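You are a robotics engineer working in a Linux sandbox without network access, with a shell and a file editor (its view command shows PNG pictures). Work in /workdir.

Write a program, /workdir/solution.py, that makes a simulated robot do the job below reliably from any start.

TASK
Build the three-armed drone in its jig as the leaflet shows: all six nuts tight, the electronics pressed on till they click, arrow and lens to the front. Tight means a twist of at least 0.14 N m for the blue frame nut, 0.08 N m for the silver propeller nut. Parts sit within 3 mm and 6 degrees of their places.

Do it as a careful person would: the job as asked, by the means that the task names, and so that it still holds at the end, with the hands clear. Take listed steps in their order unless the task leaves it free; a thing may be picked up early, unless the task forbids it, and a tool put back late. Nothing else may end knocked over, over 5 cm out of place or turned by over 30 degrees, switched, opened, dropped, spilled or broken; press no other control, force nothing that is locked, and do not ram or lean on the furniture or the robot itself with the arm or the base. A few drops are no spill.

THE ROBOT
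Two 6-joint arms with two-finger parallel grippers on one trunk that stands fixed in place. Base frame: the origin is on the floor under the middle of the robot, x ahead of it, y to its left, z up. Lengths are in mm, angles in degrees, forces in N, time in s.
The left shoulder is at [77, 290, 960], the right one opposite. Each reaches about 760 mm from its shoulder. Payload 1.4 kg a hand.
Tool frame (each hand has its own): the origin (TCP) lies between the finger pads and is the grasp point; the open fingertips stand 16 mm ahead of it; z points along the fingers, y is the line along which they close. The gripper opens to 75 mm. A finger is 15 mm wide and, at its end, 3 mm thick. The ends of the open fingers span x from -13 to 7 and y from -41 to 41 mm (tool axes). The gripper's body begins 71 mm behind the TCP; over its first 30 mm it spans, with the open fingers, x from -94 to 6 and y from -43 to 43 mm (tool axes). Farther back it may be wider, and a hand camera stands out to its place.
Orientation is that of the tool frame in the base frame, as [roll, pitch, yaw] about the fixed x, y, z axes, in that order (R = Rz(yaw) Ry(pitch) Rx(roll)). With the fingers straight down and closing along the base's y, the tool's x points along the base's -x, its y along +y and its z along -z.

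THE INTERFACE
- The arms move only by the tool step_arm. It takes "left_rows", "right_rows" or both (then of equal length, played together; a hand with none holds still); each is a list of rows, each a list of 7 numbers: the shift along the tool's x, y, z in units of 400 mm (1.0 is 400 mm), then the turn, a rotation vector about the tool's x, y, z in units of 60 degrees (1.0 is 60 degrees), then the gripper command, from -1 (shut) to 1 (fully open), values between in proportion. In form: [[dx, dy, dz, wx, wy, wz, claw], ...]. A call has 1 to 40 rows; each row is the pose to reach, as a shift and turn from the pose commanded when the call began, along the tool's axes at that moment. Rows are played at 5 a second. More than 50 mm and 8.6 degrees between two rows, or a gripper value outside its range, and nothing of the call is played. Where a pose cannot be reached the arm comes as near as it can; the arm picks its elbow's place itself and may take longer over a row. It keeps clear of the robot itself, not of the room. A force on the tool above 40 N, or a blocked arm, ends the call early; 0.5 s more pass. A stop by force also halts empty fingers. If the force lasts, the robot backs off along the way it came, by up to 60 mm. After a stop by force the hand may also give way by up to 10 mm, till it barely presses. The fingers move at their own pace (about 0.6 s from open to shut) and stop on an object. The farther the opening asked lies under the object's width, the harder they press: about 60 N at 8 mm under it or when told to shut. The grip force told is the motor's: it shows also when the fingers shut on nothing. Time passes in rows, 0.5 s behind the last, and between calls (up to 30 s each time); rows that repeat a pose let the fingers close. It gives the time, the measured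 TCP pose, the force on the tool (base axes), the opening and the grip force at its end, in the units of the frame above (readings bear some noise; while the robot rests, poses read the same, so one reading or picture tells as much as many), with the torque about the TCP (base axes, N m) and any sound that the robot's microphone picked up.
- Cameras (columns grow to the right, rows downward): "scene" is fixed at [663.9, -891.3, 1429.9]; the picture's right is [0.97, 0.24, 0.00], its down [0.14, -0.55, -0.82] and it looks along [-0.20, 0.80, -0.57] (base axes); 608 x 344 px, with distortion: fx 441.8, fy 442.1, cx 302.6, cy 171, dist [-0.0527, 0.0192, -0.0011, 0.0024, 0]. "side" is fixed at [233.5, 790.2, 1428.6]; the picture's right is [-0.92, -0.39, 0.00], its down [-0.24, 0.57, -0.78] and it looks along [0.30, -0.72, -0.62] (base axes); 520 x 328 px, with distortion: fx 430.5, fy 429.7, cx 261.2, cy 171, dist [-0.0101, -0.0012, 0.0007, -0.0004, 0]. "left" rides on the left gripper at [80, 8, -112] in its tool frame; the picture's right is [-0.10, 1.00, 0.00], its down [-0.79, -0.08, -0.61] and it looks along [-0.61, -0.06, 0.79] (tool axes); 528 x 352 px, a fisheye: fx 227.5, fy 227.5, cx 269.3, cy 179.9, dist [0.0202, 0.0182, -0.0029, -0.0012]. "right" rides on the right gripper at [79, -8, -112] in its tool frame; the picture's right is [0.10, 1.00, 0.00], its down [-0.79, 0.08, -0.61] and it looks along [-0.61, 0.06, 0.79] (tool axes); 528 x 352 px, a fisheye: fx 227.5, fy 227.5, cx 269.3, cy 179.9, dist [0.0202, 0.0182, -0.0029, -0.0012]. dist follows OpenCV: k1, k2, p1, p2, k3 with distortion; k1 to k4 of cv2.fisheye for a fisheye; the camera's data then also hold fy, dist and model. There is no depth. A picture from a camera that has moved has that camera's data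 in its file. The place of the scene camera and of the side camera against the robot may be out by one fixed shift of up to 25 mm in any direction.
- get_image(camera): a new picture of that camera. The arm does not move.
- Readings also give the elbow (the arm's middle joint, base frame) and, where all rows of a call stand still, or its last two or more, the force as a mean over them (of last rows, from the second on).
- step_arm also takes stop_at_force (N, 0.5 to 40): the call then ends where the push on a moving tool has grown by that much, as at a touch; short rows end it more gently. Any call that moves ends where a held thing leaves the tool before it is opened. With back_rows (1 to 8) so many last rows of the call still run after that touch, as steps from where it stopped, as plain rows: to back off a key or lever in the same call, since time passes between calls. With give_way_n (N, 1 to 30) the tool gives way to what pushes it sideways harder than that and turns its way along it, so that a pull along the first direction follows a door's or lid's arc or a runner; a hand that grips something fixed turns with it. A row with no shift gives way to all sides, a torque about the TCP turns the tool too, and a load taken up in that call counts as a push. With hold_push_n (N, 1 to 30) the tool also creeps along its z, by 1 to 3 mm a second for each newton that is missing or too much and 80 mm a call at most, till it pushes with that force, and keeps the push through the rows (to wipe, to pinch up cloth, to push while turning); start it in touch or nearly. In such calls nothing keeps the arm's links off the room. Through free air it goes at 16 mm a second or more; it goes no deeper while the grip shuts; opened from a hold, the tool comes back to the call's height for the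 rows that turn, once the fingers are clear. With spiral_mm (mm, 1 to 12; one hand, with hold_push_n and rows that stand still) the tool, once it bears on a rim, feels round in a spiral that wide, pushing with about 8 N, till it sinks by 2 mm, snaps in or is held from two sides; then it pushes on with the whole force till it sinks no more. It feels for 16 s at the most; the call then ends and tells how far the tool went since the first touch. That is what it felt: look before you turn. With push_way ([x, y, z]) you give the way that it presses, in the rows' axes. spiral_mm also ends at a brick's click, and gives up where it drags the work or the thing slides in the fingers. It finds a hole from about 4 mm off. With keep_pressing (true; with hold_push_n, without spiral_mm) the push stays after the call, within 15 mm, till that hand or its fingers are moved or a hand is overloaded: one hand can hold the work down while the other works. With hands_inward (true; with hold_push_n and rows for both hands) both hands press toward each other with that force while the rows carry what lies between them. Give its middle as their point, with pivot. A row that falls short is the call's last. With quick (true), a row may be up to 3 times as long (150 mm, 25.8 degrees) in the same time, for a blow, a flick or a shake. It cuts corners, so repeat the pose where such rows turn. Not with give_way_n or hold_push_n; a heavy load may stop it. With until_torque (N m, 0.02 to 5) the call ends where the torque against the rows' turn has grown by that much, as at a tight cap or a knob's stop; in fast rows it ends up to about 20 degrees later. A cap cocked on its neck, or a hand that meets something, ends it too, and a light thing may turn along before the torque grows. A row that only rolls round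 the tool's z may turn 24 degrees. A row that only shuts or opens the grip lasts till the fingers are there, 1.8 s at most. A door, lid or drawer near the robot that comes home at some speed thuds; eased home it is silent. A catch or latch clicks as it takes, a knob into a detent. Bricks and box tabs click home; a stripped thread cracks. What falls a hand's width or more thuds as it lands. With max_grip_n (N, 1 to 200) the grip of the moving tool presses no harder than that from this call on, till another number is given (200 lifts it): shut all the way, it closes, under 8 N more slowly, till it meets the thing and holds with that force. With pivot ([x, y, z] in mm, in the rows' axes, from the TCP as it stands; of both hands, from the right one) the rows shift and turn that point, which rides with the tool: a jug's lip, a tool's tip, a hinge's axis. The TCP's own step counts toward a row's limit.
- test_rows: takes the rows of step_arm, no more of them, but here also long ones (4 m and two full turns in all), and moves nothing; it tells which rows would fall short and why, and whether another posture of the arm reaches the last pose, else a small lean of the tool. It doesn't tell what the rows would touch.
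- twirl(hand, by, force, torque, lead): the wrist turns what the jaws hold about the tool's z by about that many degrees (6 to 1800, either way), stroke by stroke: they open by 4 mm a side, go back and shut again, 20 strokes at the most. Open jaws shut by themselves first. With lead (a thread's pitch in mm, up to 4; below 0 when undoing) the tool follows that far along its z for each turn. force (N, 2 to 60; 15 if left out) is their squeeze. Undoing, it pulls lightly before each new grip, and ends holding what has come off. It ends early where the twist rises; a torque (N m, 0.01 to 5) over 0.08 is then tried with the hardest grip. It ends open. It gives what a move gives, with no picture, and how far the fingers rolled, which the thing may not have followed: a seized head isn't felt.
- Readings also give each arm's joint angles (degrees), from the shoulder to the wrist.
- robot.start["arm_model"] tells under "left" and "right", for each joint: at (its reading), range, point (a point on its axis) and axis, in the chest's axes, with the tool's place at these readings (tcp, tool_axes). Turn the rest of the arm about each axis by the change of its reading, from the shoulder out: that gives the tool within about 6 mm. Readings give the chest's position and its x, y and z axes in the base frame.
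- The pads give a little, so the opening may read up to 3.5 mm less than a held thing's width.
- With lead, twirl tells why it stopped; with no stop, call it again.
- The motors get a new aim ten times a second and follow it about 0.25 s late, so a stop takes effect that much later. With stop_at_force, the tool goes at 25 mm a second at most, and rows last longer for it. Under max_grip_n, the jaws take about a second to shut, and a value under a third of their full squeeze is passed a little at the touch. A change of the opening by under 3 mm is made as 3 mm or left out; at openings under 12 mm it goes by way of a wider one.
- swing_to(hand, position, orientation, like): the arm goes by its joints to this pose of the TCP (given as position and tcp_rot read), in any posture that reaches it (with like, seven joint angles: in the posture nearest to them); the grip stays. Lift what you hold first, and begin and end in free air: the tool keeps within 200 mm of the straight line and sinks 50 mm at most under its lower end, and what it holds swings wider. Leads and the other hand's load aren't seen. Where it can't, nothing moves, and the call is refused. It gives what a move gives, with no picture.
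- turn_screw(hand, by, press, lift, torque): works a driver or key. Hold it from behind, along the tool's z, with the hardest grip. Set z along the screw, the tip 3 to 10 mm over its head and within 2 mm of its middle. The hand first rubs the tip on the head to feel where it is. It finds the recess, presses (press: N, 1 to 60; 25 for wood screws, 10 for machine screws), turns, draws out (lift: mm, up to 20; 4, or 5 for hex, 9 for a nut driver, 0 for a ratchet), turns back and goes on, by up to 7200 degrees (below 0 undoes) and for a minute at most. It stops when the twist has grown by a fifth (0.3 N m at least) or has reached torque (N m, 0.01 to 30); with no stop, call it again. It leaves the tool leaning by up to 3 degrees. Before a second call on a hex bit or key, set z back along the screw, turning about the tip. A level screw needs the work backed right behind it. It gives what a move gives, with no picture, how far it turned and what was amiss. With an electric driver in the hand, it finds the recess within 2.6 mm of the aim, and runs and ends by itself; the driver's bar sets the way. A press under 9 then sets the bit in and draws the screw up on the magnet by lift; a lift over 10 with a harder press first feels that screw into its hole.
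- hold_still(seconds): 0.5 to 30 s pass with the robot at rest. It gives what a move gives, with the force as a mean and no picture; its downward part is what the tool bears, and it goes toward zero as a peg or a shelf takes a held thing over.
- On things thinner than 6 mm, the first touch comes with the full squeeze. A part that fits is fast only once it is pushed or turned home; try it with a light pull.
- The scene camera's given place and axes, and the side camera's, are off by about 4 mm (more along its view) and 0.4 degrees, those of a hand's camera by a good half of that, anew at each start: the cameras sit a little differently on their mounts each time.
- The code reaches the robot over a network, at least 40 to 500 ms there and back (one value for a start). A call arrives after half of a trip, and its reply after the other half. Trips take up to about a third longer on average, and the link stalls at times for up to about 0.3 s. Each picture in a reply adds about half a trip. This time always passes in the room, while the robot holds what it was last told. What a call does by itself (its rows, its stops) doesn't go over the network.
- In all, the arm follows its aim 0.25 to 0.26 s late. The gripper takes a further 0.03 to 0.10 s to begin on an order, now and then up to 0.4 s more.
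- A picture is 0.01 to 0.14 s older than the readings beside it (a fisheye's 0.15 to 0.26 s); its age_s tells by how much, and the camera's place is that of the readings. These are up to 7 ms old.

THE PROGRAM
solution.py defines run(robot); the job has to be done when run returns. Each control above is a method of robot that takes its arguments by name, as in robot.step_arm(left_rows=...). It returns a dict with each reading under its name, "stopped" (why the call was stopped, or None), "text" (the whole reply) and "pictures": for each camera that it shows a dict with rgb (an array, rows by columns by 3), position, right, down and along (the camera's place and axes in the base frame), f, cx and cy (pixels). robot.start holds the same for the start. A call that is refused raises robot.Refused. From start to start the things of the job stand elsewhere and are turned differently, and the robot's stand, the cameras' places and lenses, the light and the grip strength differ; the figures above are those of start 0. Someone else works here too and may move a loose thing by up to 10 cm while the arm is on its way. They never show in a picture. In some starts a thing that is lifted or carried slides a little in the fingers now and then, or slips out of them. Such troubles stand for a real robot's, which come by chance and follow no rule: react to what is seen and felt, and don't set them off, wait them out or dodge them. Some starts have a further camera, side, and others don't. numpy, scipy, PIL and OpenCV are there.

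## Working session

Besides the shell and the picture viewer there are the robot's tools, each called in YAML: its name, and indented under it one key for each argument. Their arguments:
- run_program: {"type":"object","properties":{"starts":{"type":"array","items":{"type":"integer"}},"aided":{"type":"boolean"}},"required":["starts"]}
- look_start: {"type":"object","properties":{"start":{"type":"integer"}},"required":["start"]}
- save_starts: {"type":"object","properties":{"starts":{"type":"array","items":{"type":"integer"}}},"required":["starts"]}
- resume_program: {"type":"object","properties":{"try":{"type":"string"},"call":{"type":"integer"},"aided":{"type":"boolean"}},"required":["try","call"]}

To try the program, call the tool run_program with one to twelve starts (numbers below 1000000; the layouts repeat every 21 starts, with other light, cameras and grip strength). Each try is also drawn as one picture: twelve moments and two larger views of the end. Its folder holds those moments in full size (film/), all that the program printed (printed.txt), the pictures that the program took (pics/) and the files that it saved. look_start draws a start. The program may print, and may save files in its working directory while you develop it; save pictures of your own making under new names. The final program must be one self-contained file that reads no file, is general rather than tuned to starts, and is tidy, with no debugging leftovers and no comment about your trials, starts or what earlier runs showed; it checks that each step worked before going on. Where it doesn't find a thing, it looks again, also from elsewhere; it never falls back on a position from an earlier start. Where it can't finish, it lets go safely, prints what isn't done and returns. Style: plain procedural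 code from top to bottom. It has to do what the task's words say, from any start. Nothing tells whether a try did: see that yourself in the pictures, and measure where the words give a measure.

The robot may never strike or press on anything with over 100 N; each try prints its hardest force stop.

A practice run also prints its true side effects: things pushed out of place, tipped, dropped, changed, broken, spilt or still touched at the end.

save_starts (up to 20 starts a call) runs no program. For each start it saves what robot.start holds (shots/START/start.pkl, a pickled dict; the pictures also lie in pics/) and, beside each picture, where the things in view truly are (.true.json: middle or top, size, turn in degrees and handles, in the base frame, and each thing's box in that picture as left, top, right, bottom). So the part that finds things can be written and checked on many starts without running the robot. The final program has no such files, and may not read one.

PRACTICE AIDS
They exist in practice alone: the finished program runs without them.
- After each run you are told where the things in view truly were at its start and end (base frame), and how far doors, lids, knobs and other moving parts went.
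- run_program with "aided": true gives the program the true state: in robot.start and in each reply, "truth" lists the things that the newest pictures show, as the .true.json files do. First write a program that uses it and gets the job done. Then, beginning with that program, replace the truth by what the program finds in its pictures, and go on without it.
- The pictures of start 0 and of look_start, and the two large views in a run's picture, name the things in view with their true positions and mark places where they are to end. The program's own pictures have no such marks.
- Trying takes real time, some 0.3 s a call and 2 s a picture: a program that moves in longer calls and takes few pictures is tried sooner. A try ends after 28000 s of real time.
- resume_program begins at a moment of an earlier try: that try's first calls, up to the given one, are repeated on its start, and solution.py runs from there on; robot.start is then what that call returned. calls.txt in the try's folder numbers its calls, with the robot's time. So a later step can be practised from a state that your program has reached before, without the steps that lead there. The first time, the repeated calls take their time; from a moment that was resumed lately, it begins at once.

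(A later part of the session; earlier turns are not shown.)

```bash
cd /workdir && wc -l src/*.py && cat src/a_base.py src/b_solids.py src/c_models.py
```

```text
    57 src/a_base.py
    79 src/b_solids.py
   122 src/c_models.py
   238 src/d_vision.py
    67 src/e_kinematics.py
   245 src/f_motion.py
   168 src/g_finding.py
   412 src/h_planning.py
   363 src/i_handling.py
   128 src/j_survey.py
   254 src/k_build.py
  2133 total
import functools
import itertools

import cv2
import numpy as np
from scipy.linalg import block_diag
from scipy.spatial import KDTree
from scipy.spatial.transform import Rotation

# ---------------------------------------------------------------- poses (4 x 4 matrices; mm and degrees)

UP = np.array([0.0, 0.0, 1.0])


def pose(place=(0, 0, 0), turn=(0, 0, 0)):
    """A pose from a place and a rotation vector."""
    out = np.eye(4)
    out[:3, :3] = cv2.Rodrigues(np.radians(np.array(turn, float)))[0]
    out[:3, 3] = place
    return out


def inverse(a):
    out = np.eye(4)
    out[:3, :3] = a[:3, :3].T
    out[:3, 3] = -a[:3, :3].T @ a[:3, 3]
    return out


def carry(a, points):
    return np.asarray(points, float) @ a[:3, :3].T + a[:3, 3]


def turn_of(a):
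    return Rotation.from_matrix(a[:3, :3]).as_rotvec(degrees=True)


def heading(a):
    return np.degrees(np.arctan2(a[1, 0] - a[0, 1], a[0, 0] + a[1, 1]))


def lean(a):
    return np.degrees(np.arccos(np.clip(a[2, 2], -1, 1)))


def about(point, shift=(0, 0, 0), turn=(0, 0, 0)):
    """The motion that turns about a point and then shifts."""
    return pose(np.add(point, shift), turn) @ pose(-np.asarray(point, float))


def unit(v):
    return v / (np.linalg.norm(v, axis=-1, keepdims=True) + 1e-12)


def wrap(angle, period=360.0):
    return (angle + period / 2) % period - period / 2


# ---------------------------------------------------------------- shapes, made of convex solids

def rect(x0, x1, y0, y1):
    return np.array([[x0, y0], [x1, y0], [x1, y1], [x0, y1]], float)


def disc(radius, x=0.0, y=0.0, corners=16):
    a = np.arange(corners) * 2 * np.pi / corners
    radius *= 2 / (1 + np.cos(np.pi / corners)) if corners > 8 else 1
    return np.c_[x + radius * np.cos(a), y + radius * np.sin(a)]


def solid(outline, z0, z1, colour, top=None, at=None, trust=1.0):
    """A prism or frustum over a convex outline; trust is how much its edges count in a fit."""
    n = len(outline)
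    top = outline if top is None else top
    v = np.r_[np.c_[outline, np.full(n, z0)], np.c_[top, np.full(n, z1)]]
    v = v if at is None else carry(at, v)
    i = np.arange(n)
    j = (i + 1) % n
    cap = np.cross(v[1] - v[0], v[2] - v[1])
    normals = unit(np.r_[np.cross(v[j + n] - v[i], v[i + n] - v[j]), [-cap, cap]])
    offsets = np.sum(normals * v[np.r_[i, 0, n]], 1)
    edges = np.r_[np.c_[i, j, i, np.full(n, n)], np.c_[i + n, j + n, i, np.full(n, n + 1)], np.c_[j, j + n, i, j]]
    middle = (v.min(0) + v.max(0)) / 2
    return dict(v=v, normals=normals, offsets=offsets, edges=edges, colour=np.array(colour, float), trust=trust,
                middle=middle, radius=np.linalg.norm(v - middle, axis=1).max())


def rod(radius, z0, z1, colour, x=0.0, y=0.0, top=None, **more):
    return solid(disc(radius, x, y), z0, z1, colour, None if top is None else disc(top, x, y), **more)


def shape(solids, faint=False):
    """Solids with their edges packed into arrays."""
    return dict(solids=solids, faint=faint,
                a=np.concatenate([s["v"][s["edges"][:, 0]] for s in solids]),
                b=np.concatenate([s["v"][s["edges"][:, 1]] for s in solids]),
                n1=np.concatenate([s["normals"][s["edges"][:, 2]] for s in solids]),
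                n2=np.concatenate([s["normals"][s["edges"][:, 3]] for s in solids]),
                owner=np.concatenate([np.full(len(s["edges"]), k) for k, s in enumerate(solids)]),
                middle=np.array([s["middle"] for s in solids]), radius=np.array([s["radius"] for s in solids]),
                colour=np.array([s["colour"] for s in solids]), trust=np.array([s["trust"] for s in solids]))


def merged(bodies):
    """One shape, in base axes, of (shape, pose) bodies."""
    solids = []
    for form, at in bodies:
        for s in form["solids"]:
            normals = s["normals"] @ at[:3, :3].T
            solids.append(dict(s, v=carry(at, s["v"]), middle=carry(at, s["middle"]), normals=normals,
                               offsets=s["offsets"] + normals @ at[:3, 3]))
    return shape(solids)


def cast(bodies, eye, rays):
    """What each ray meets first among (shape, pose) bodies: distance, body, solid, normal and colour."""
    far = np.full(len(rays), np.inf)
    body, part = np.full(len(rays), -1), np.full(len(rays), -1)
    normal, colour = np.tile(UP, (len(rays), 1)), np.tile(np.array(MAT, float), (len(rays), 1))
    for b, (form, at) in enumerate(bodies):
        o, d = carry(inverse(at), eye), rays @ at[:3, :3]
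        to = form["middle"] - o
        square = np.sum(to * to, 1) - form["radius"] ** 2
        near = (to @ d.T > np.sqrt(np.maximum(square, 0))[:, None]) | (square < 0)[:, None]
        for k in np.flatnonzero(near.any(1)):
            s, i = form["solids"][k], np.flatnonzero(near[k])
            slope = d[i] @ s["normals"].T + 1e-12
            t = (s["offsets"] - s["normals"] @ o) / slope
            entry = np.where(slope < 0, t, -np.inf)
            face, t_in = entry.argmax(1), entry.max(1)
            hit = (t_in < np.where(slope > 0, t, np.inf).min(1)) & (t_in > 0) & (t_in < far[i])
            i = i[hit]
            far[i], body[i], part[i], colour[i] = t_in[hit], b, k, s["colour"]
            normal[i] = s["normals"][face[hit]] @ at[:3, :3].T
    return far, body, part, normal, colour * (0.74 + 0.26 * normal[:, 2:])

# ---------------------------------------------------------------- the kit (drone axes: x to the tail, z up)

MAT, WOOD, CARBON, STEEL, SILVER = (128, 128, 128), (205, 178, 125), (58, 58, 60), (160, 160, 160), (160, 152, 138)
BLUE, NAVY, RED, YELLOW, WHITE = (35, 95, 180), (45, 42, 110), (195, 40, 35), (215, 180, 30), (215, 215, 215)
GREEN, PURPLE, BRASS, BLACK, ORANGE = (35, 125, 60), (120, 70, 180), (160, 110, 35), (25, 25, 27), (230, 105, 35)
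MAT_TOP, MAT_MIDDLE, MAT_HALF = 742.0, np.array([21.5, 7]), np.array([197.5, 367])
SYMMETRY = {"frame nut": 24, "battery": 2, "receiver": 2, "antenna": 24, "GPS": 24, "propeller": 2, "propeller nut": 24}
KIT = {"arm": 3, "plate": 1, "propeller": 3, "battery": 1, "controller": 1, "camera": 1, "frame nut": 3, "receiver": 1,
       "antenna": 1, "GPS": 1, "propeller nut": 3}
LONG = ("arm", "plate", "propeller")
STUDS = [(0, 44), (0, -44), (64, 0)]
PINS = [(0, 20), (0, -20), (40, 0)]
POCKETS = {"camera": (-76, 6, 8, 9.5), "battery": (-42, 0, 14, 27), "controller": (2, 0, 17, 17),
           "receiver": (38, 15, 7, 9)}


def chamfered(x0, x1, y, c):
    return np.array([[x0 + c, -y], [x1 - c, -y], [x1, c - y], [x1, y - c], [x1 - c, y], [x0 + c, y], [x0, y - c], [x0, c - y]])


def peg(radius, z0, z1, colour, x=0.0, y=0.0, trust=0.5):
    return [rod(radius, z0, z1 - 2, colour, x, y, trust=trust), rod(radius, z1 - 2, z1, colour, x, y, radius / 2, trust=0)]


def bore(radius, z, x=0.0, y=0.0, trust=1.0):
    return rod(radius, z - 1, z + 0.05, (14, 14, 20), x, y, trust=trust)


def jig_shape():
    solids = [solid(rect(-64.2, 64.2, -36.3, 36.3), -0.5, 5, WOOD), solid(rect(-18.3, 18.3, -135.2, 135.2), -0.5, 5, WOOD),
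              solid(rect(60, 155.2, -18.3, 18.3), -0.5, 5, WOOD)]
    solids += [solid(rect(x - 10, x + 10, y - 10, y + 10), 5, 30, WOOD) for x, y in ((0, 118), (0, -118), (138.2, 0))]
    solids += [solid(rect(x - 8.2, x + 8.2, y - 8.2, y + 8.2), 5, 27.5, (135, 135, 130), trust=0.3)
               for x in (-50, 50) for y in (-22, 22)]
    return shape(solids)


def table_shape():
    """The table top as it shows round the mat."""
    (x0, y0), (x1, y1) = MAT_MIDDLE - MAT_HALF, MAT_MIDDLE + MAT_HALF
    return shape([solid(side, -4, -3, (106, 84, 62), trust=0) for side in (
        rect(x0 - 90, x0, y0, y1), rect(x1, x1 + 90, y0, y1), rect(x0 - 90, x1 + 90, y0 - 90, y0), rect(x0 - 90, x1 + 90, y1, y1 + 90))])


def lower_plate_shape():
    solids = [solid(chamfered(-61.8, 75.6, 29.8, 2.5), 27.5, 30, CARBON), solid(rect(-11.8, 11.8, -55.7, 55.7), 27.5, 30, CARBON)]
    for stud, pin in zip(STUDS, PINS):
        solids += peg(2.5, 30, 55.5, STEEL, *stud) + [rod(2, 30, 38.4, STEEL, *pin, trust=0.4)]
    return shape(solids)


def plate_shape():
    solids = [solid(rect(-89.9, 75.9, -29.9, 29.9), 0, 2.5, CARBON), solid(rect(-11.9, 11.9, -55.9, 55.9), 0, 2.5, CARBON),
              *peg(2, 2.5, 36, BLACK, 38, -19, 1), rod(4.2, 2.5, 6, BRASS, -78, -21), rod(2.5, 6, 14.5, BRASS, -78, -21)]
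    solids += [bore(2.5, 2.5, x, y, 0.3) for x, y in STUDS]
    for x, y, a, b in POCKETS.values():
        a, b = a + 0.5, b + 0.5
        solids += [solid(side, 2.5, 7, (84, 84, 88), trust=0.3) for side in (
            rect(x - a - 1.8, x - a, y - b - 1.8, y + b + 1.8), rect(x + a, x + a + 1.8, y - b - 1.8, y + b + 1.8),
            rect(x - a, x + a, y - b - 1.8, y - b), rect(x - a, x + a, y + b, y + b + 1.8))]
    return shape(solids)


def propeller_shape():
    half = np.array([[5, 4.7], [15, 7.3], [27, 7.6], [40, 6.1], [47, 4.1], [50.5, 1]])
    blade = np.r_[half * [1, -1], half[::-1]]
    return shape([rod(7, 0, 8, ORANGE), bore(2, 8)] + [
        solid(blade, -0.4, 0.4, ORANGE, at=pose(turn=[0, 0, a]) @ pose([0, 0, 3.5], [17, 0, 0])) for a in (0, 180)])


SHAPES = {
    "jig": jig_shape(), "table": table_shape(), "lower plate": lower_plate_shape(), "plate": plate_shape(), "propeller": propeller_shape(),
    "arm": shape([solid(rect(-32, 74, -7, 7), 0, 8.8, NAVY), rod(13.3, 0, 8.8, NAVY, 82), rod(10.5, 8.8, 21.5, BLACK, 82, trust=0.3),
                  rod(11.6, 21.5, 24.4, RED, 82), *peg(2.6, 24.4, 44.5, STEEL, 82), solid(rect(29.8, 54, -5.9, 5.9), 8.8, 12.8, RED),
                  solid(rect(40.3, 44.1, -7.1, 7.1), 0, 13.4, YELLOW), bore(2.1, 8.8), bore(2.1, 8.8, -24)]),
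    "frame nut": shape([rod(8.6, 0.7, 11.8, BLUE), rod(7, 0, 0.7, BLUE, trust=0), bore(2.3, 11.8)]),
    "propeller nut": shape([rod(8.1, 0, 11, (132, 127, 116)), rod(8.1, 11, 16, SILVER, top=5.5),
                            rod(5.5, 16, 19, SILVER, top=1.5)], faint=True),
    "controller": shape([solid(chamfered(-17, 17, 17, 1.5), 0, 14, WHITE), solid(rect(-0.5, 11.3, -3.6, 3.6), 13, 14.1, RED),
                         solid(np.array([[-12.7, 0], [-0.5, -10.4], [-0.5, 10.4]]), 13, 14.1, RED)]),
    "battery": shape([solid(chamfered(-13.8, 13.8, 26.6, 1), 0, 17.5, YELLOW)]),
    "camera": shape([solid(rect(-8, 8, -9.3, 9.3), 0, 20.8, RED), rod(5.5, 8, 17.3, (35, 35, 35), at=pose([0, 0, 13.8], [0, -90, 0]))]),
    "receiver": shape([solid(rect(-6.8, 6.8, -8.8, 8.8), 0, 14, GREEN)]),
    "antenna": shape([rod(5.7, 0, 8, BRASS), rod(1.8, 8, 36.5, BLACK), rod(7.3, 36.5, 48, PURPLE), rod(7.3, 48, 51, PURPLE, top=4, trust=0.3)]),
    "GPS": shape([rod(5.3, 0, 10, BLACK), rod(12.7, 10, 16, (35, 35, 35)), rod(12.7, 16, 19.5, (40, 40, 40), top=9.7)]),
}


# Turns after which a part that has been tipped over comes to rest. Each such rest counts as a kind of its own.
TIPS = {"arm": [(96, -5, 0), (-96, -5, 0)], "frame nut": [(0, 90, 0)], "propeller nut": [(0, 90, 0)], "antenna": [(0, 87.5, 0)],
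        "GPS": [(0, 54, 0), (0, 90, 0), (0, 180, 0)], "battery": [(0, 90, 0), (90, 0, 0)], "receiver": [(90, 0, 0)],
        "controller": [(0, 180, 0), (0, 90, 0), (0, -90, 0), (90, 0, 0), (-90, 0, 0)],
        "camera": [(0, -42, 0), (0, 90, 0), (90, 0, 0), (-90, 0, 0), (0, 180, 0)]}


def resting(form, turn):
    """The pose in which a shape lies on the ground, over the origin, after a turn."""
    points = carry(pose(turn=turn), np.r_[form["a"], form["b"]])
    return pose([*-(points.min(0) + points.max(0))[:2] / 2, -points[:, 2].min()], turn)


def tipped_shape(form, turn):
    """A tipped shape, with the pose that rights it, or lays it on its side if it is upside down."""
    rest, better = resting(form, turn), resting(form, np.multiply(turn, 0.5 * (180 in turn)))
    return dict(merged([(form, rest)]), faint=form["faint"], rest=rest, righted=better @ inverse(rest))


SHAPES.update({f"{kind}, tipped by {turn}": tipped_shape(SHAPES[kind], turn) for kind in TIPS for turn in TIPS[kind]})


def upright(kind):
    return kind.split(",")[0]


def finger_shape(opening):
    """The two fingers as the cameras show them, and the gripper's body, in the tool's axes."""
    solids = [solid(rect(-94, 14, -62, 62), -130, -62, (62, 62, 62), trust=0)]
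    for side in (1, -1):
        tip, waist, root = (rect(x, 6.8, *sorted((side * (opening / 2 + a), side * (opening / 2 + b))))
                            for x, a, b in ((-4.3, 0, 2.1), (-25.3, 0, 6.9), (-66, 3.1, 29)))
        solids += [solid(waist, -12.8, 13.9, (62, 62, 62), tip), solid(root, -62, -12.8, (62, 62, 62), waist, trust=0.3)]
    return shape(solids)
```

```bash
cd /workdir && cat src/d_vision.py src/e_kinematics.py src/f_motion.py
```

```text
# ---------------------------------------------------------------- pictures, and fitting shapes to them

TINTS = np.array([[1 / 3, 1 / 3, 1 / 3], [0.9, -0.9, 0.0], [0.45, 0.45, -0.9]])


def tints_of(rgb, faint=False):
    """Brightness and two tints. Bare metal shows best by its faint warmth, so for it that is drawn out."""
    tints = np.float32(rgb) @ np.float32(TINTS.T)
    if faint:
        level = tints[..., 0]
        return np.stack([0.4 * level + 60, 0.4 * tints[..., 1], 500 * np.clip(tints[..., 2] / (level + 20), -0.1, 0.17)], -1)
    return tints


def tint_image(view, faint):
    if faint not in view["tints"]:
        view["tints"][faint] = cv2.GaussianBlur(tints_of(view["rgb"], faint), (0, 0), 0.9 if faint else 0.5)
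    return view["tints"][faint]


def make_view(picture):
    """A picture with its camera's pose and lens."""
    at = np.eye(4)
    at[:3, :3] = Rotation.from_matrix(np.c_[picture["right"], picture["down"], picture["along"]]).as_matrix()
    at[:3, 3] = picture["position"]
    return dict(at=at, f=np.array([picture["f"], picture.get("fy", picture["f"])]), c=np.array([picture["cx"], picture["cy"]]),
                k=np.array(picture.get("dist", np.zeros(5)), float), fisheye=picture.get("model") == "fisheye",
                raw=picture["rgb"], hand=None, near=[])


def pixel_grid(view, stride):
    high, wide = view["raw"].shape[:2]
    return np.moveaxis(np.mgrid[0:high:stride, 0:wide:stride][::-1], 0, -1)


def on_level(view, pixels, height):
    """Where the rays through pixels meet a level plane; far off for those that point up."""
    eye, rays = view["at"][:3, 3], unproject(view, pixels)
    return eye + rays * ((height - eye[2]) / np.minimum(rays[:, 2], -0.01))[:, None]


def balance(view, jig=None, known=()):
    """Scales a view's colours so that the mat is mid grey."""
    pixels = pixel_grid(view, 7).reshape(-1, 2)
    colours, places = view["raw"][pixels[:, 1], pixels[:, 0]].astype(float), on_level(view, pixels, MAT_TOP)
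    level = colours.mean(1)
    pale = (level > 60) & (level < 240) & (np.ptp(colours, axis=1) < 0.28 * level)
    pale &= cast([*view["near"], *known], view["at"][:3, 3], unproject(view, pixels))[1] < 0
    choices = [np.linalg.norm(places[:, :2] - [450, 0], axis=1) < reach for reach in (280, 600, 1e6)]
    if jig is not None:
        choices.insert(0, (np.abs(carry(inverse(jig), places)[:, :2] - MAT_MIDDLE) < MAT_HALF - 12).all(1))
    grey = next((np.median(colours[pale & c], 0) for c in choices if (pale & c).sum() > 25), np.array(MAT))
    view.update(rgb=view["raw"] * np.float32(MAT / grey), tints={})
    return view


def project(view, points):
    p, k = carry(inverse(view["at"]), points), view["k"]
    if view["fisheye"]:
        r = np.hypot(p[..., 0], p[..., 1]) + 1e-9
        a = np.minimum(np.arctan2(r, p[..., 2]), 1.5)
        xy = p[..., :2] * (a * np.polyval(np.r_[k[3::-1], 1], a * a) / r)[..., None]
    else:
        x, y = np.moveaxis(np.clip(p[..., :2] / np.maximum(p[..., 2:], 1), -1.2, 1.2), -1, 0)
        r = x * x + y * y
        g = 1 + r * (k[0] + r * (k[1] + r * k[4]))
        xy = np.stack([x * g + 2 * k[2] * x * y + k[3] * (r + 2 * x * x),
                       y * g + 2 * k[3] * x * y + k[2] * (r + 2 * y * y)], -1)
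    return xy * view["f"] + view["c"]


def unproject(view, pixels):
    xy, k = (np.reshape(pixels, (-1, 2)) - view["c"]) / view["f"], view["k"]
    if view["fisheye"]:
        r, a = np.linalg.norm(xy, axis=1) + 1e-9, np.linspace(0, 1.5, 600)
        a = np.interp(r, a * np.polyval(np.r_[k[3::-1], 1], a * a), a)
        rays = np.c_[xy * (np.sin(a) / r)[:, None], np.cos(a)]
    else:
        rays = unit(np.c_[cv2.undistortPoints(xy[:, None], np.eye(3), k)[:, 0], np.ones(len(xy))])
    return rays @ view["at"][:3, :3].T


def in_picture(view, pixels, margin=4):
    high, wide = view["raw"].shape[:2]
    inside = (pixels > margin).all(-1) & (pixels[..., 0] < wide - 1 - margin) & (pixels[..., 1] < high - 1 - margin)
    return inside & (np.linalg.norm(pixels - [wide / 2, high / 2], axis=-1) < (wide / 2 - 12 if view["fisheye"] else wide))


def sample(image, pixels):
    grid = np.float32(pixels).reshape(len(pixels), -1, 2)
    return cv2.remap(image, grid, None, cv2.INTER_LINEAR, borderMode=cv2.BORDER_REPLICATE).reshape(
        pixels.shape[:-1] + image.shape[2:])


def outline(view, form, at, others=(), spacing=2.0, most=900):
    """Points on the edges of a shape that the view should show, with the step in colour to expect across each."""
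    eye = view["at"][:3, 3]
    to = carry(inverse(at), eye) - form["a"]
    f1, f2 = np.sum(form["n1"] * to, 1) > 0, np.sum(form["n2"] * to, 1) > 0
    crease = f1 & f2 & (np.sum(form["n1"] * form["n2"], 1) < 0.6)
    e = np.flatnonzero(((f1 != f2) | crease) & (form["trust"][form["owner"]] > 0))
    length = np.linalg.norm(form["b"][e] - form["a"][e], axis=1) / np.linalg.norm(to[e], axis=1) * view["f"][0]
    ends = np.cumsum(length)
    marks = np.arange(0.3, ends[-1], max(spacing, ends[-1] / most))
    k = np.searchsorted(ends, marks)
    e, share = e[k], 1 - (ends[k] - marks) / length[k]
    local = form["a"][e] + share[:, None] * (form["b"][e] - form["a"][e])
    points, along = carry(at, local), unit(form["b"][e] - form["a"][e]) @ at[:3, :3].T
    pixels, far = project(view, points), np.linalg.norm(points - eye, axis=1)
    across = unit(np.cross(points - eye, along)) * (0.7 * far / view["f"][0])[:, None]
    tangent = unit(project(view, points + 0.1 * along) - pixels)
    normal = np.c_[-tangent[:, 1], tangent[:, 0]]
    normal *= np.sign(np.sum(normal * (project(view, points + across) - pixels), 1))[:, None]
    met = cast([(form, at), *view["near"], *others], eye, unit(np.r_[points - across, points + across] - eye))
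    depth, body, part, facing, colour = [m.reshape((2, len(e)) + m.shape[1:]) for m in met]
    own = (body == 0) & (part == form["owner"][e])
    hidden = ~own & (depth < far - 2.5)
    plain = (np.abs(colour[0] - colour[1]).max(1) < 5) & (np.sum(facing[0] * facing[1], 1) > 0.8) & (body >= 0).all(0)
    plain |= form["faint"] & (body == 0).all(0)
    keep = own.any(0) & ~hidden.any(0) & ~plain & in_picture(view, pixels)
    found = dict(edge=e, local=local, pixels=pixels, normal=normal, trust=form["trust"][form["owner"][e]],
                 step=tints_of(colour[1], form["faint"]) - tints_of(colour[0], form["faint"]))
    return {name: values[keep] for name, values in found.items()}


def edge_strength(step, level, edges):
    """How well steps in colour (points x ... x 3) answer the expected ones."""
    form = (len(step),) + (1,) * (step.ndim - 2)
    want = edges["step"].reshape(form + (3,))
    sure = np.clip((np.linalg.norm(want, axis=-1) - 15) / 35, 0, 0.9)
    agree = np.maximum(np.sum(step * unit(want), -1), 0)
    return (sure * agree + 0.7 * (1 - sure) * np.linalg.norm(step, axis=-1)) * 150 / (level + 50)


def find_edges(image, edges, reach):
    """For each outline point, how far along its normal the picture shows the edge, and how clearly."""
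    t = np.arange(-reach - 1, reach + 1.01, 0.5)
    line = sample(image, edges["pixels"][:, None] + t[:, None] * edges["normal"][:, None])
    strength = edge_strength(line[:, 2:] - line[:, :-2], line[:, 1:-1, 0], edges)
    left, mid, right, t = strength[:, :-2], strength[:, 1:-1], strength[:, 2:], t[2:-2]
    peaks = np.where((mid >= left) & (mid > right), np.sqrt(mid) * np.exp(-0.5 * (t / (0.7 * reach)) ** 2), 0)
    i, k = np.arange(len(peaks)), peaks.argmax(1)
    left, mid, right = left[i, k], mid[i, k], right[i, k]
    fine = np.clip(0.25 * (right - left) / (2 * mid - left - right + 1e-6), -0.3, 0.3)
    return t[k] + fine, np.where(peaks[i, k] > 0, np.clip((mid - 2.5) / 9, 0, 1), 0)


def edge_rates(view, points, normal):
    """How far edge points move along their normals in the picture for each mm of shift."""
    base = project(view, points)
    return np.stack([np.sum((project(view, points + 0.05 * d) - base) * normal, 1) / 0.05 for d in np.eye(3)], 1)


def freedom(pivot, slack, axes=np.eye(3), usual=np.zeros(6)):
    """A way in which things may move together: by about slack (three mm, three degrees, along axes) from a usual motion."""
    frame = np.kron(np.eye(2), axes)
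    return dict(pivot=pivot, x=np.zeros(6), usual=usual, stiff=frame @ np.diag(np.maximum(slack, 1e-3) ** -2.0) @ frame.T)


def motion(chain):
    return functools.reduce(np.matmul, [about(way["pivot"], way["x"][:3], way["x"][3:]) for way in chain], np.eye(4))


def adjust(views, things, others, reaches, worth=1.0):
    """Sets the freedoms of views (view, chain) and things (shape, pose, chain) so that the edges lie on the pictures.

    Gives for each view and thing the share of edges that do, and their number.
    """
    ways = list({id(way): way for entry in (*things, *views) for way in entry[-1]}.values())
    stiff, usual = block_diag(*[way["stiff"] for way in ways]), np.concatenate([way["usual"] for way in ways])
    shares, counts, normal_matrix = np.zeros(len(views) * len(things)), np.zeros(len(views) * len(things)), stiff
    for reach in reaches:
        placed, found = [(form, motion(chain) @ at) for form, at, chain in things], []
        for v, (view, own) in enumerate(views):
            view = dict(view, at=motion(own) @ view["at"], near=[(form, motion(own) @ at) for form, at in view["near"]])
            for k, (form, at) in enumerate(placed):
                edges = outline(view, form, at, placed[:k] + placed[k + 1:] + list(others))
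                if len(edges["edge"]) > 3:
                    points = carry(at, edges["local"])
                    rate = edge_rates(view, points, edges["normal"])
                    rates = [np.c_[rate, np.radians(np.cross(points - way["pivot"] - way["x"][:3], rate))]
                             * (any(way is w for w in things[k][2]) - any(way is w for w in own)) for way in ways]
                    found.append((np.hstack(rates), *find_edges(tint_image(view, form["faint"]), edges, reach), edges["trust"],
                                  np.full(len(rate), v * len(things) + k), np.full(len(rate), 0.9 + 0.4 * form["faint"])))
        if found:
            rates, gaps, clear, trust, owner, near = map(np.concatenate, zip(*found))
            x, step = np.concatenate([way["x"] for way in ways]), np.zeros(len(usual))
            for scale in np.geomspace(0.6 * reach, max(0.15 * reach, 0.35), 6):
                weight = worth * clear * trust / (1 + ((gaps - rates @ step) / scale) ** 2) ** 2 / max(0.5, scale) ** 2
                normal_matrix = (rates.T * weight) @ rates + stiff
                step = np.linalg.solve(normal_matrix, (rates.T * weight) @ gaps - stiff @ (x - usual))
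            for way, value in zip(ways, (x + step).reshape(-1, 6)):
                way["x"] = value
            counts = np.bincount(owner, trust, len(counts))
            good = trust * np.minimum(2 * clear, 1) * (np.abs(gaps - rates @ step) < near)
            shares = np.bincount(owner, good, len(counts)) / (counts + 1e-9)
    cov = np.linalg.inv(normal_matrix)
    for k, way in enumerate(ways):
        way["cov"] = cov[6 * k:6 * k + 6, 6 * k:6 * k + 6]
    return shares.reshape(len(views), -1), counts.reshape(len(views), -1)


def fit(views, form, at, slack, others=(), reaches=(4, 2.5, 1.5), pivot=None, prior=None, axes=np.eye(3)):
    """The pose near a prior one at which a shape's edges lie on the views, and the share that do."""
    prior = at if prior is None else prior
    way, moved = freedom(prior[:3, 3] if pivot is None else pivot, slack, axes), at @ inverse(prior)
    way["x"] = np.r_[carry(moved, way["pivot"]) - way["pivot"], turn_of(moved)]
    shares, counts = adjust([(view, []) for view in views], [(form, prior, [way])], others, reaches)
    return motion([way]) @ prior, np.sum(shares * counts) / (counts.sum() + 1e-9)


def slide(view, form, at, span, others=(), rolls=(0,)):
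    """The shape's pose after the turn about the camera that best lays its outline on the picture."""
    eye, best = view["at"][:3, 3], (-1, at)
    edges = outline(view, form, at, others, most=450)
    if len(edges["edge"]) < 8:
        return at
    stride = 1.0 if span < 12 else 2.0
    soft = cv2.GaussianBlur(tint_image(view, form["faint"]), (0, 0), 0.6 * stride)
    points = carry(at, edges["local"])
    centre = points.mean(0)
    sight = unit(centre - eye)
    side = unit(np.cross(sight, view["at"][:3, 1]))
    basis = np.array([side, np.cross(sight, side)]) * np.degrees(1 / view["f"][0])
    flow = np.stack([project(view, carry(about(eye, turn=b), points)) - edges["pixels"] for b in basis], 1)
    line = np.arange(-span, span + 0.1, stride)
    grid = np.stack(np.meshgrid(line, line), -1).reshape(-1, 2)
    for roll in rolls:
        rolled = about(eye, turn=sight * roll)
        spots = project(view, carry(rolled, points))[:, None] + grid @ flow
        a, b = (sample(soft, spots + s * stride * edges["normal"][:, None]) for s in (-0.8, 0.8))
        score = edges["trust"] @ np.tanh(edge_strength(b - a, (a[..., 0] + b[..., 0]) / 2, edges) / 30)
        score *= 1 - 0.12 * np.sum(grid ** 2, 1) / span ** 2
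        if score.max() > best[0]:
            best = (score.max(), about(eye, turn=grid[score.argmax()] @ basis) @ rolled @ at)
    return best[1]


# ---------------------------------------------------------------- the arms' geometry

HANDS = ("left", "right")
SHOULDER = {"left": np.array([60.0, 300, 960]), "right": np.array([60.0, -300, 960])}
UPPER, FORE, BEND, WRIST, HAND, STEP = 264.0, 252.24, 13.76, 74.0, 166.6, 44.0
LEARNT = {hand: np.zeros(12) for hand in HANDS}  # the arms' errors, as far as they are known


def tool_at(place, yaw=0.0, pitch=0.0):
    """The tool pose with level closing line whose fingers point down, and by pitch toward the heading yaw."""
    return pose(place, [0, 0, yaw]) @ pose(turn=[0, 180 - pitch, 0])


def joints_for(hand, at):
    """Joint angles for tool poses (... x 4 x 4), and how many mm of stretch the arm has left."""
    x, z = at[..., :3, 0], at[..., :3, 2]
    w = at[..., :3, 3] - STEP * x - HAND * z - SHOULDER[hand]
    swing = np.arctan2(w[..., 1], w[..., 0])
    out = np.stack([np.cos(swing), np.sin(swing), 0 * swing], -1)
    across = np.cross(UP, out)
    dip = np.arctan2(np.sum(z * out, -1), z[..., 2]) % (2 * np.pi)
    r, h = np.hypot(w[..., 0], w[..., 1]) - 20 - WRIST * np.sin(dip), w[..., 2] - WRIST * np.cos(dip)
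    elbow = np.arccos(np.clip((r * r + h * h - UPPER ** 2 - FORE ** 2) / (2 * UPPER * FORE), -1, 1))
    lift = np.arctan2(r, h) - np.arctan2(FORE * np.sin(elbow), UPPER + FORE * np.cos(elbow))
    x0 = np.cos(dip)[..., None] * out - np.sin(dip)[..., None] * UP
    roll = np.arctan2(np.sum(x * np.cross(z, x0), -1), np.sum(x * x0, -1))
    q = np.stack([swing, lift, elbow, dip - lift - elbow, np.arcsin(np.clip(np.sum(z * across, -1), -1, 1)), roll], -1)
    return np.degrees(q) + [0, 0, BEND, -BEND, 90, 0], UPPER + FORE - np.hypot(r, h)


def tool_for(hand, q):
    swing, lift, elbow, wrist, sway, roll = np.radians(q)
    out, across = np.array([np.cos(swing), np.sin(swing), 0]), np.array([-np.sin(swing), np.cos(swing), 0])
    upper, fore, last = (np.sin(a) * out + np.cos(a) * UP for a in (lift, lift + elbow - np.radians(BEND), lift + elbow + wrist))
    z, x0 = np.sin(sway) * last - np.cos(sway) * across, np.cross(across, last)
    x = np.cos(roll) * x0 + np.sin(roll) * np.cross(z, x0)
    at = np.eye(4)
    at[:3, :3] = np.c_[x, np.cross(z, x), z]
    at[:3, 3] = SHOULDER[hand] + 20 * out + UPPER * upper + FORE * fore + WRIST * last + HAND * z + STEP * x
    return at


def ease(hand, at):
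    """How much room (about mm or degrees) tool poses leave to the arm's limits, truly and as read; below 0 there is none."""
    q, stretch = joints_for(hand, np.array([at, pose(-LEARNT[hand][9:]) @ at]))
    q[1] -= LEARNT[hand][:6]
    return np.min([stretch, 88 - abs(q[..., 3]), 85 - abs(q[..., 4] - 90), 118 - abs(q[..., 5]), 165 - q[..., 2],
                   100 - abs(q[..., 0]), q[..., 1] + 40], (0, 1))


def toward_shoulder(hand, at):
    return unit((SHOULDER[hand] - at[:3, 3]) * [1, 1, 0])


def reach_to(points):
    """The level distance of points from the nearer shoulder."""
    return np.min([np.linalg.norm(points[..., :2] - SHOULDER[hand][:2], axis=-1) for hand in HANDS], 0)


def bearing(hand, point):
    return np.degrees(np.arctan2(point[1] - SHOULDER[hand][1], point[0] - SHOULDER[hand][0]))


def other(hand):
    return HANDS[hand == "left"]


# ---------------------------------------------------------------- moving and looking with a hand
# The readings differ from the true pose by six joint offsets, sag at three joints and a shift of the whole arm.
# One Kalman filter learns these for both arms, and the jig's x, y and heading, from pictures of the jig.

ERRORS = np.array([0, -0.35, 0.5, 0, 0, 0, 0.5, -0.4, 0.9, 0, 0, 1.5])
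ERRORS_SPREAD = np.array([0.7, 0.5, 0.5, 2.2, 1.8, 2, 0.2, 0.2, 0.25, 15, 8, 4])
ERRORS_DRIFT = np.array([0.04, 0.04, 0.04, 0.08, 0.08, 0.08, 0.02, 0.02, 0.02, 0.15, 0.15, 0.15])
OWN = {"left": slice(3, 15), "right": slice(15, 27)}
PLAY = np.array([0.15, 0.12, 0.15, 0.25, 0.25, 0.3])
STIFFNESS = np.array([1400, 1400, 1400, 175, 175, 175])  # N mm per degree


class Setback(Exception):
    """A step did not work; the text tells why."""


def gap(a, b):
    """Shift and turn from pose b to pose a."""
    return np.r_[a[:3, 3] - b[:3, 3], turn_of(a @ inverse(b))]


def raised(at, height):
    return pose([0, 0, height]) @ at


def take_readings(job, reply):
    heard = " ".join(line for line in reply.get("text", "").splitlines() if line.startswith("heard"))
    job["clicks"] += heard.count("snap") + heard.count("click") - heard.count("pop")
    for hand in HANDS:
        if hand + "_position" in reply:
            read = pose(reply[hand + "_position"])
            read[:3, :3] = Rotation.from_euler("xyz", reply[hand + "_tcp_rot"], degrees=True).as_matrix()
            job[hand].update(read=read, width=reply[hand + "_gripper_width"], force=np.array(reply[hand + "_ft_force"]),
                             torque=np.array(reply[hand + "_wrist_torque"]))


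def joint_errors(q, errors):
    wrist = 0.5 * np.sin(np.radians(q[1] + q[2] + q[3]))
    elbow = 0.63 * np.sin(np.radians(q[1] + q[2] - BEND)) + wrist
    return errors[:6] + np.r_[0, errors[6:9] * [0.66 * np.sin(np.radians(q[1])) + elbow, elbow, 2 * wrist], 0, 0]


def true_pose(job, hand, read=None, model=None):
    read, errors = job[hand]["read"] if read is None else read, (job["model"] if model is None else model)[OWN[hand]]
    q = joints_for(hand, read)[0]
    return pose(errors[9:]) @ tool_for(hand, q + joint_errors(q, errors)) @ inverse(tool_for(hand, q)) @ read


def wish(job, hand):
    """The true pose that the present command stands for."""
    return true_pose(job, hand, job[hand]["aim"])


def command_for(job, hand, at):
    """The command for a true pose; never quite at full stretch, where the arm strays from its readings."""
    errors = job["model"][OWN[hand]]
    at = pose(-errors[9:]) @ at
    q = read = joints_for(hand, pose(max(2.5 - joints_for(hand, at)[1], 0) * toward_shoulder(hand, at)) @ at)[0]
    for _ in range(2):
        read = q - joint_errors(read, errors)
    return tool_for(hand, read)


def line(a, b, step=40.0, turn=7.0):
    """Poses in a straight line from a (left out) to b."""
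    way = gap(b, a)
    n = int(max(np.linalg.norm(way[:3]) / step, np.linalg.norm(way[3:]) / turn)) + 1
    return [about(a[:3, 3], way[:3] * k / n, way[3:] * k / n) @ a for k in range(1, n + 1)]


def move(job, hand, way, **options):
    """Plays a way of true tool poses as rows; a number in it sets the opening. Tells whether all rows were played."""
    arm = job[hand]
    aims, longest = [(arm["aim"], arm["opening"])], 3 if options.get("quick") else 1
    for step in way:
        aim, opening = aims[-1]
        aims += [(at, opening) for at in line(aim, command_for(job, hand, step), 48 * longest, 8.3 * longest)
                 ] if np.ndim(step) else [(aim, step)]
    for first in range(1, len(aims), 40):
        steps = [(inverse(arm["aim"]) @ aim, opening) for aim, opening in aims[first:first + 40]]
        rows = [np.r_[at[:3, 3] / 400, turn_of(at) / 60, np.clip(opening / 37.5 - 1, -1, 1)].tolist() for at, opening in steps]
        reply = job["robot"].step_arm(**{hand + "_rows": rows}, **options)
        take_readings(job, reply)
        arm["aim"], arm["opening"] = aims[first + len(steps) - 1]
        short = bool(reply["stopped"]) or any("out of reach" in name for name in reply)
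        if short:
            stay(job, hand, reply[hand + "_joint angles"])
        if arm["held"] and arm["opening"] == 0 and ("left the tool" in reply["text"] or arm["width"] < 0.5 * arm["held"]["width"] - 1):
            part, arm["held"] = arm["held"], None
            forget(job, part, true_pose(job, hand)[:3, 3])
            raise Setback(f"the {part['kind']} slipped out of the fingers")
        if short:
            return False
    return True


def stay(job, hand, joints):
    """Makes a hand's present pose the commanded one, which is not known after a stop."""
    at = job[hand]["aim"] = job[hand]["read"]
    try:
        take_readings(job, job["robot"].swing_to(hand=hand, position=at[:3, 3].tolist(), like=list(joints),
                                                 orientation=Rotation.from_matrix(at[:3, :3]).as_euler("xyz", degrees=True).tolist()))
    except job["robot"].Refused:
        pass


def forget(job, part, place):
    """Strikes a part from the list of known ones, and notes where to look for it first."""
    job["parts"] = [p for p in job["parts"] if p is not part]
    job["lost"].append(place)


def pushed(hand, at, point, force):
    """The pose to wish for so that a hand that is stopped at a pose pushes with a force (a vector) at a point."""
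    q, tip = joints_for(hand, at)[0], pose(carry(inverse(at), point))
    return tool_for(hand, q + force @ np.degrees(rates_of(lambda q: tool_for(hand, q) @ tip, q)[:3]) / STIFFNESS)


def slide_to(job, hand, at, step=40.0, rest=0, **options):
    return move(job, hand, line(wish(job, hand), at, step) + [at] * rest, **options)


def find_mount(job, hand, picture):
    """The camera's pose on its hand, corrected by where the picture shows the fingers."""
    view, fingers = balance(make_view(picture)), finger_shape(job[hand]["width"])
    view["at"] = inverse(job[hand]["read"]) @ view["at"]
    at, share = fit([view], fingers, slide(view, fingers, np.eye(4), 8), [2, 2, 3, 0.25, 0.25, 0.25], reaches=(4, 3, 2, 1.5),
                       pivot=view["at"][:3, 3], prior=np.eye(4), axes=view["at"][:3, :3])
    return inverse(at) @ view["at"] if share > 0.4 else view["at"]


def place_view(job, view, tool):
    arm = job[view["hand"]]
    view.update(tool=tool, at=tool @ arm["mount"], near=[(finger_shape(view["width"]), tool)])


def snap(job, hand, picture=None):
    """A picture of a hand's camera, placed by the readings."""
    if picture is None:
        reply = job["robot"].get_image(camera=hand)
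        take_readings(job, reply)
        picture = reply["pictures"][hand]
    view = make_view(picture)
    view.update(hand=hand, read=job[hand]["read"], width=job[hand]["width"], seen=None)
    place_view(job, view, true_pose(job, hand))
    return balance(view, job["jig"], bodies(job, near=view["tool"][:3, 3]) + carried(job, view))


def bodies(job, *left_out, near=None, radius=260):
    """Shapes and poses of the jig and of the parts that stand somewhere."""
    out = [(SHAPES[p["kind"]], p["at"]) for p in job["parts"] if p["state"] != "held"
           and not any(p is q for q in left_out) and (near is None or np.linalg.norm(p["at"][:3, 3] - near) < radius)]
    return out if job["jig"] is None else [(SHAPES["jig"], job["jig"])] + out


def carried(job, view):
    part = job[view["hand"]]["held"]
    return [(SHAPES[part["kind"]], view["tool"] @ part["grip"])] if part else []


def rates_of(function, x):
    base = function(x)
    return np.array([gap(function(x + 0.01 * d), base) / 0.01 for d in np.eye(len(x))]).T


def learn(job, mismatch, cov):
    """Updates the model so that a pair of poses that depend on it agrees, unless they are far too far apart."""
    rates = rates_of(lambda model: mismatch(model)[0], job["model"]) - rates_of(lambda model: mismatch(model)[1], job["model"])
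    error, weight = gap(*mismatch(job["model"])), np.linalg.inv(rates @ job["doubt"] @ rates.T + cov)
    if error @ weight @ error < 60:
        gain = job["doubt"] @ rates.T @ weight
        job.update(model=job["model"] - gain @ error, doubt=job["doubt"] - gain @ rates @ job["doubt"])
        LEARNT.update({hand: job["model"][OWN[hand]] for hand in HANDS})
    else: say("OUTLIER", error)  #DBG


def jig_pose(model):
    return pose([model[0], model[1], MAT_TOP + 1], [0, 0, model[2]])


def goal_of(seat):
    return seat["base"]["at"] @ pose(seat["place"], [0, 0, seat["yaw"]])


def offset(kind, at, goal):
    """Shift and turn from a part's pose to a goal; round parts and propellers may have any heading."""
    miss = gap(goal, at)
    if SYMMETRY.get(kind, 1) > 2 or kind == "propeller":
        miss[3:] = np.degrees(np.cross(at[:3, 2], goal[:3, 2]))
    return miss


def play_of(job, part):
    """The freedom of a part of the drone: its play on its seat, and not far from where it was seen last."""
    pivot, axes = part["at"][:3, 3], job["jig"][:3, :3]
    way, stay = freedom(pivot, part["play"], axes), freedom(pivot, [0.7, 0.7, 1, 1.5, 1.5, 1], axes)
    pull = way["stiff"] @ offset(part["kind"], part["at"], goal_of(part["seat"]))
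    return dict(way, stiff=way["stiff"] + stay["stiff"], usual=np.linalg.solve(way["stiff"] + stay["stiff"], pull))


def sight(job, views, wide=False):
    """Fits views and the drone's parts to the jig and to each other, and learns the arms' errors from that.

    Gives the share of the jig's and the drone's edges that the first view shows where they should be.
    """
    drone, chains = [p for p in job["parts"] if p["state"] == "fitted"], {}
    for part in sorted(drone, key=lambda p: p["at"][2, 3]):
        chains[id(part)] = chains.get(id(part["seat"]["base"]), []) + [play_of(job, part)]
    things = [(SHAPES["jig"], job["jig"], [])] + [(SHAPES[p["kind"]], p["at"], chains[id(p)]) for p in drone]
    whole = merged([thing[:2] for thing in things])
    hidden = [(SHAPES[p["kind"]], p["at"]) for p in job["parts"] if p["state"] == "loose"] + carried(job, views[0])
    hidden, ways = hidden + views[0]["near"] * (len(views) > 1), []
    for view in views:
        way = freedom(view["tool"][:3, 3], [12, 12, 12, 5, 5, 5] if wide else [1.5, 1.5, 1.5, 0.7, 0.7, 0.7])
        turn = inverse(slide(view, whole, np.eye(4), *((36, hidden, (-5, -2.5, 0, 2.5, 5)) if wide else (8, hidden))))
        ways.append(dict(way, x=np.r_[carry(turn, way["pivot"]) - way["pivot"], turn_of(turn)]))
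    shares, counts = adjust([(view, [way]) for view, way in zip(views, ways)], things, hidden,
                            (8, 6, 4, 3, 2, 1.5) if wide else (5, 3, 2, 1.5), 0.2)
    share = np.sum(shares * counts, 1) / np.maximum(counts.sum(1), 100)
    say("    sight", share, counts.sum(1).round(), *[w["x"] for w in ways])  #DBG
    if share[0] > 0.45:
        for part in drone:
            part["at"] = motion(chains[id(part)]) @ part["at"]
        for view, way, good in zip(views, ways, share > 0.45):
            if good:
                place_view(job, view, motion([way]) @ view["tool"])
                anchor(job, view, way["cov"])
    return share[0]


def anchor(job, view, cov):
    """Learns from the pose that a view was found to have against the jig."""
    hand, seen = view["hand"], inverse(job["jig"]) @ view["tool"]
    play = rates_of(lambda q: tool_for(hand, q), joints_for(hand, view["read"])[0]) * PLAY
    job["doubt"][OWN[hand], OWN[hand]] += np.diag(ERRORS_DRIFT ** 2)
    learn(job, lambda model: (jig_pose(model) @ seen, true_pose(job, hand, view["read"], model)),
          cov + play @ play.T + np.diag([0.2, 0.2, 0.2, 0.02, 0.02, 0.02]))
    view["seen"] = seen


def observe(job, hand):
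    view = snap(job, hand)
    sight(job, [view])
    return view
```

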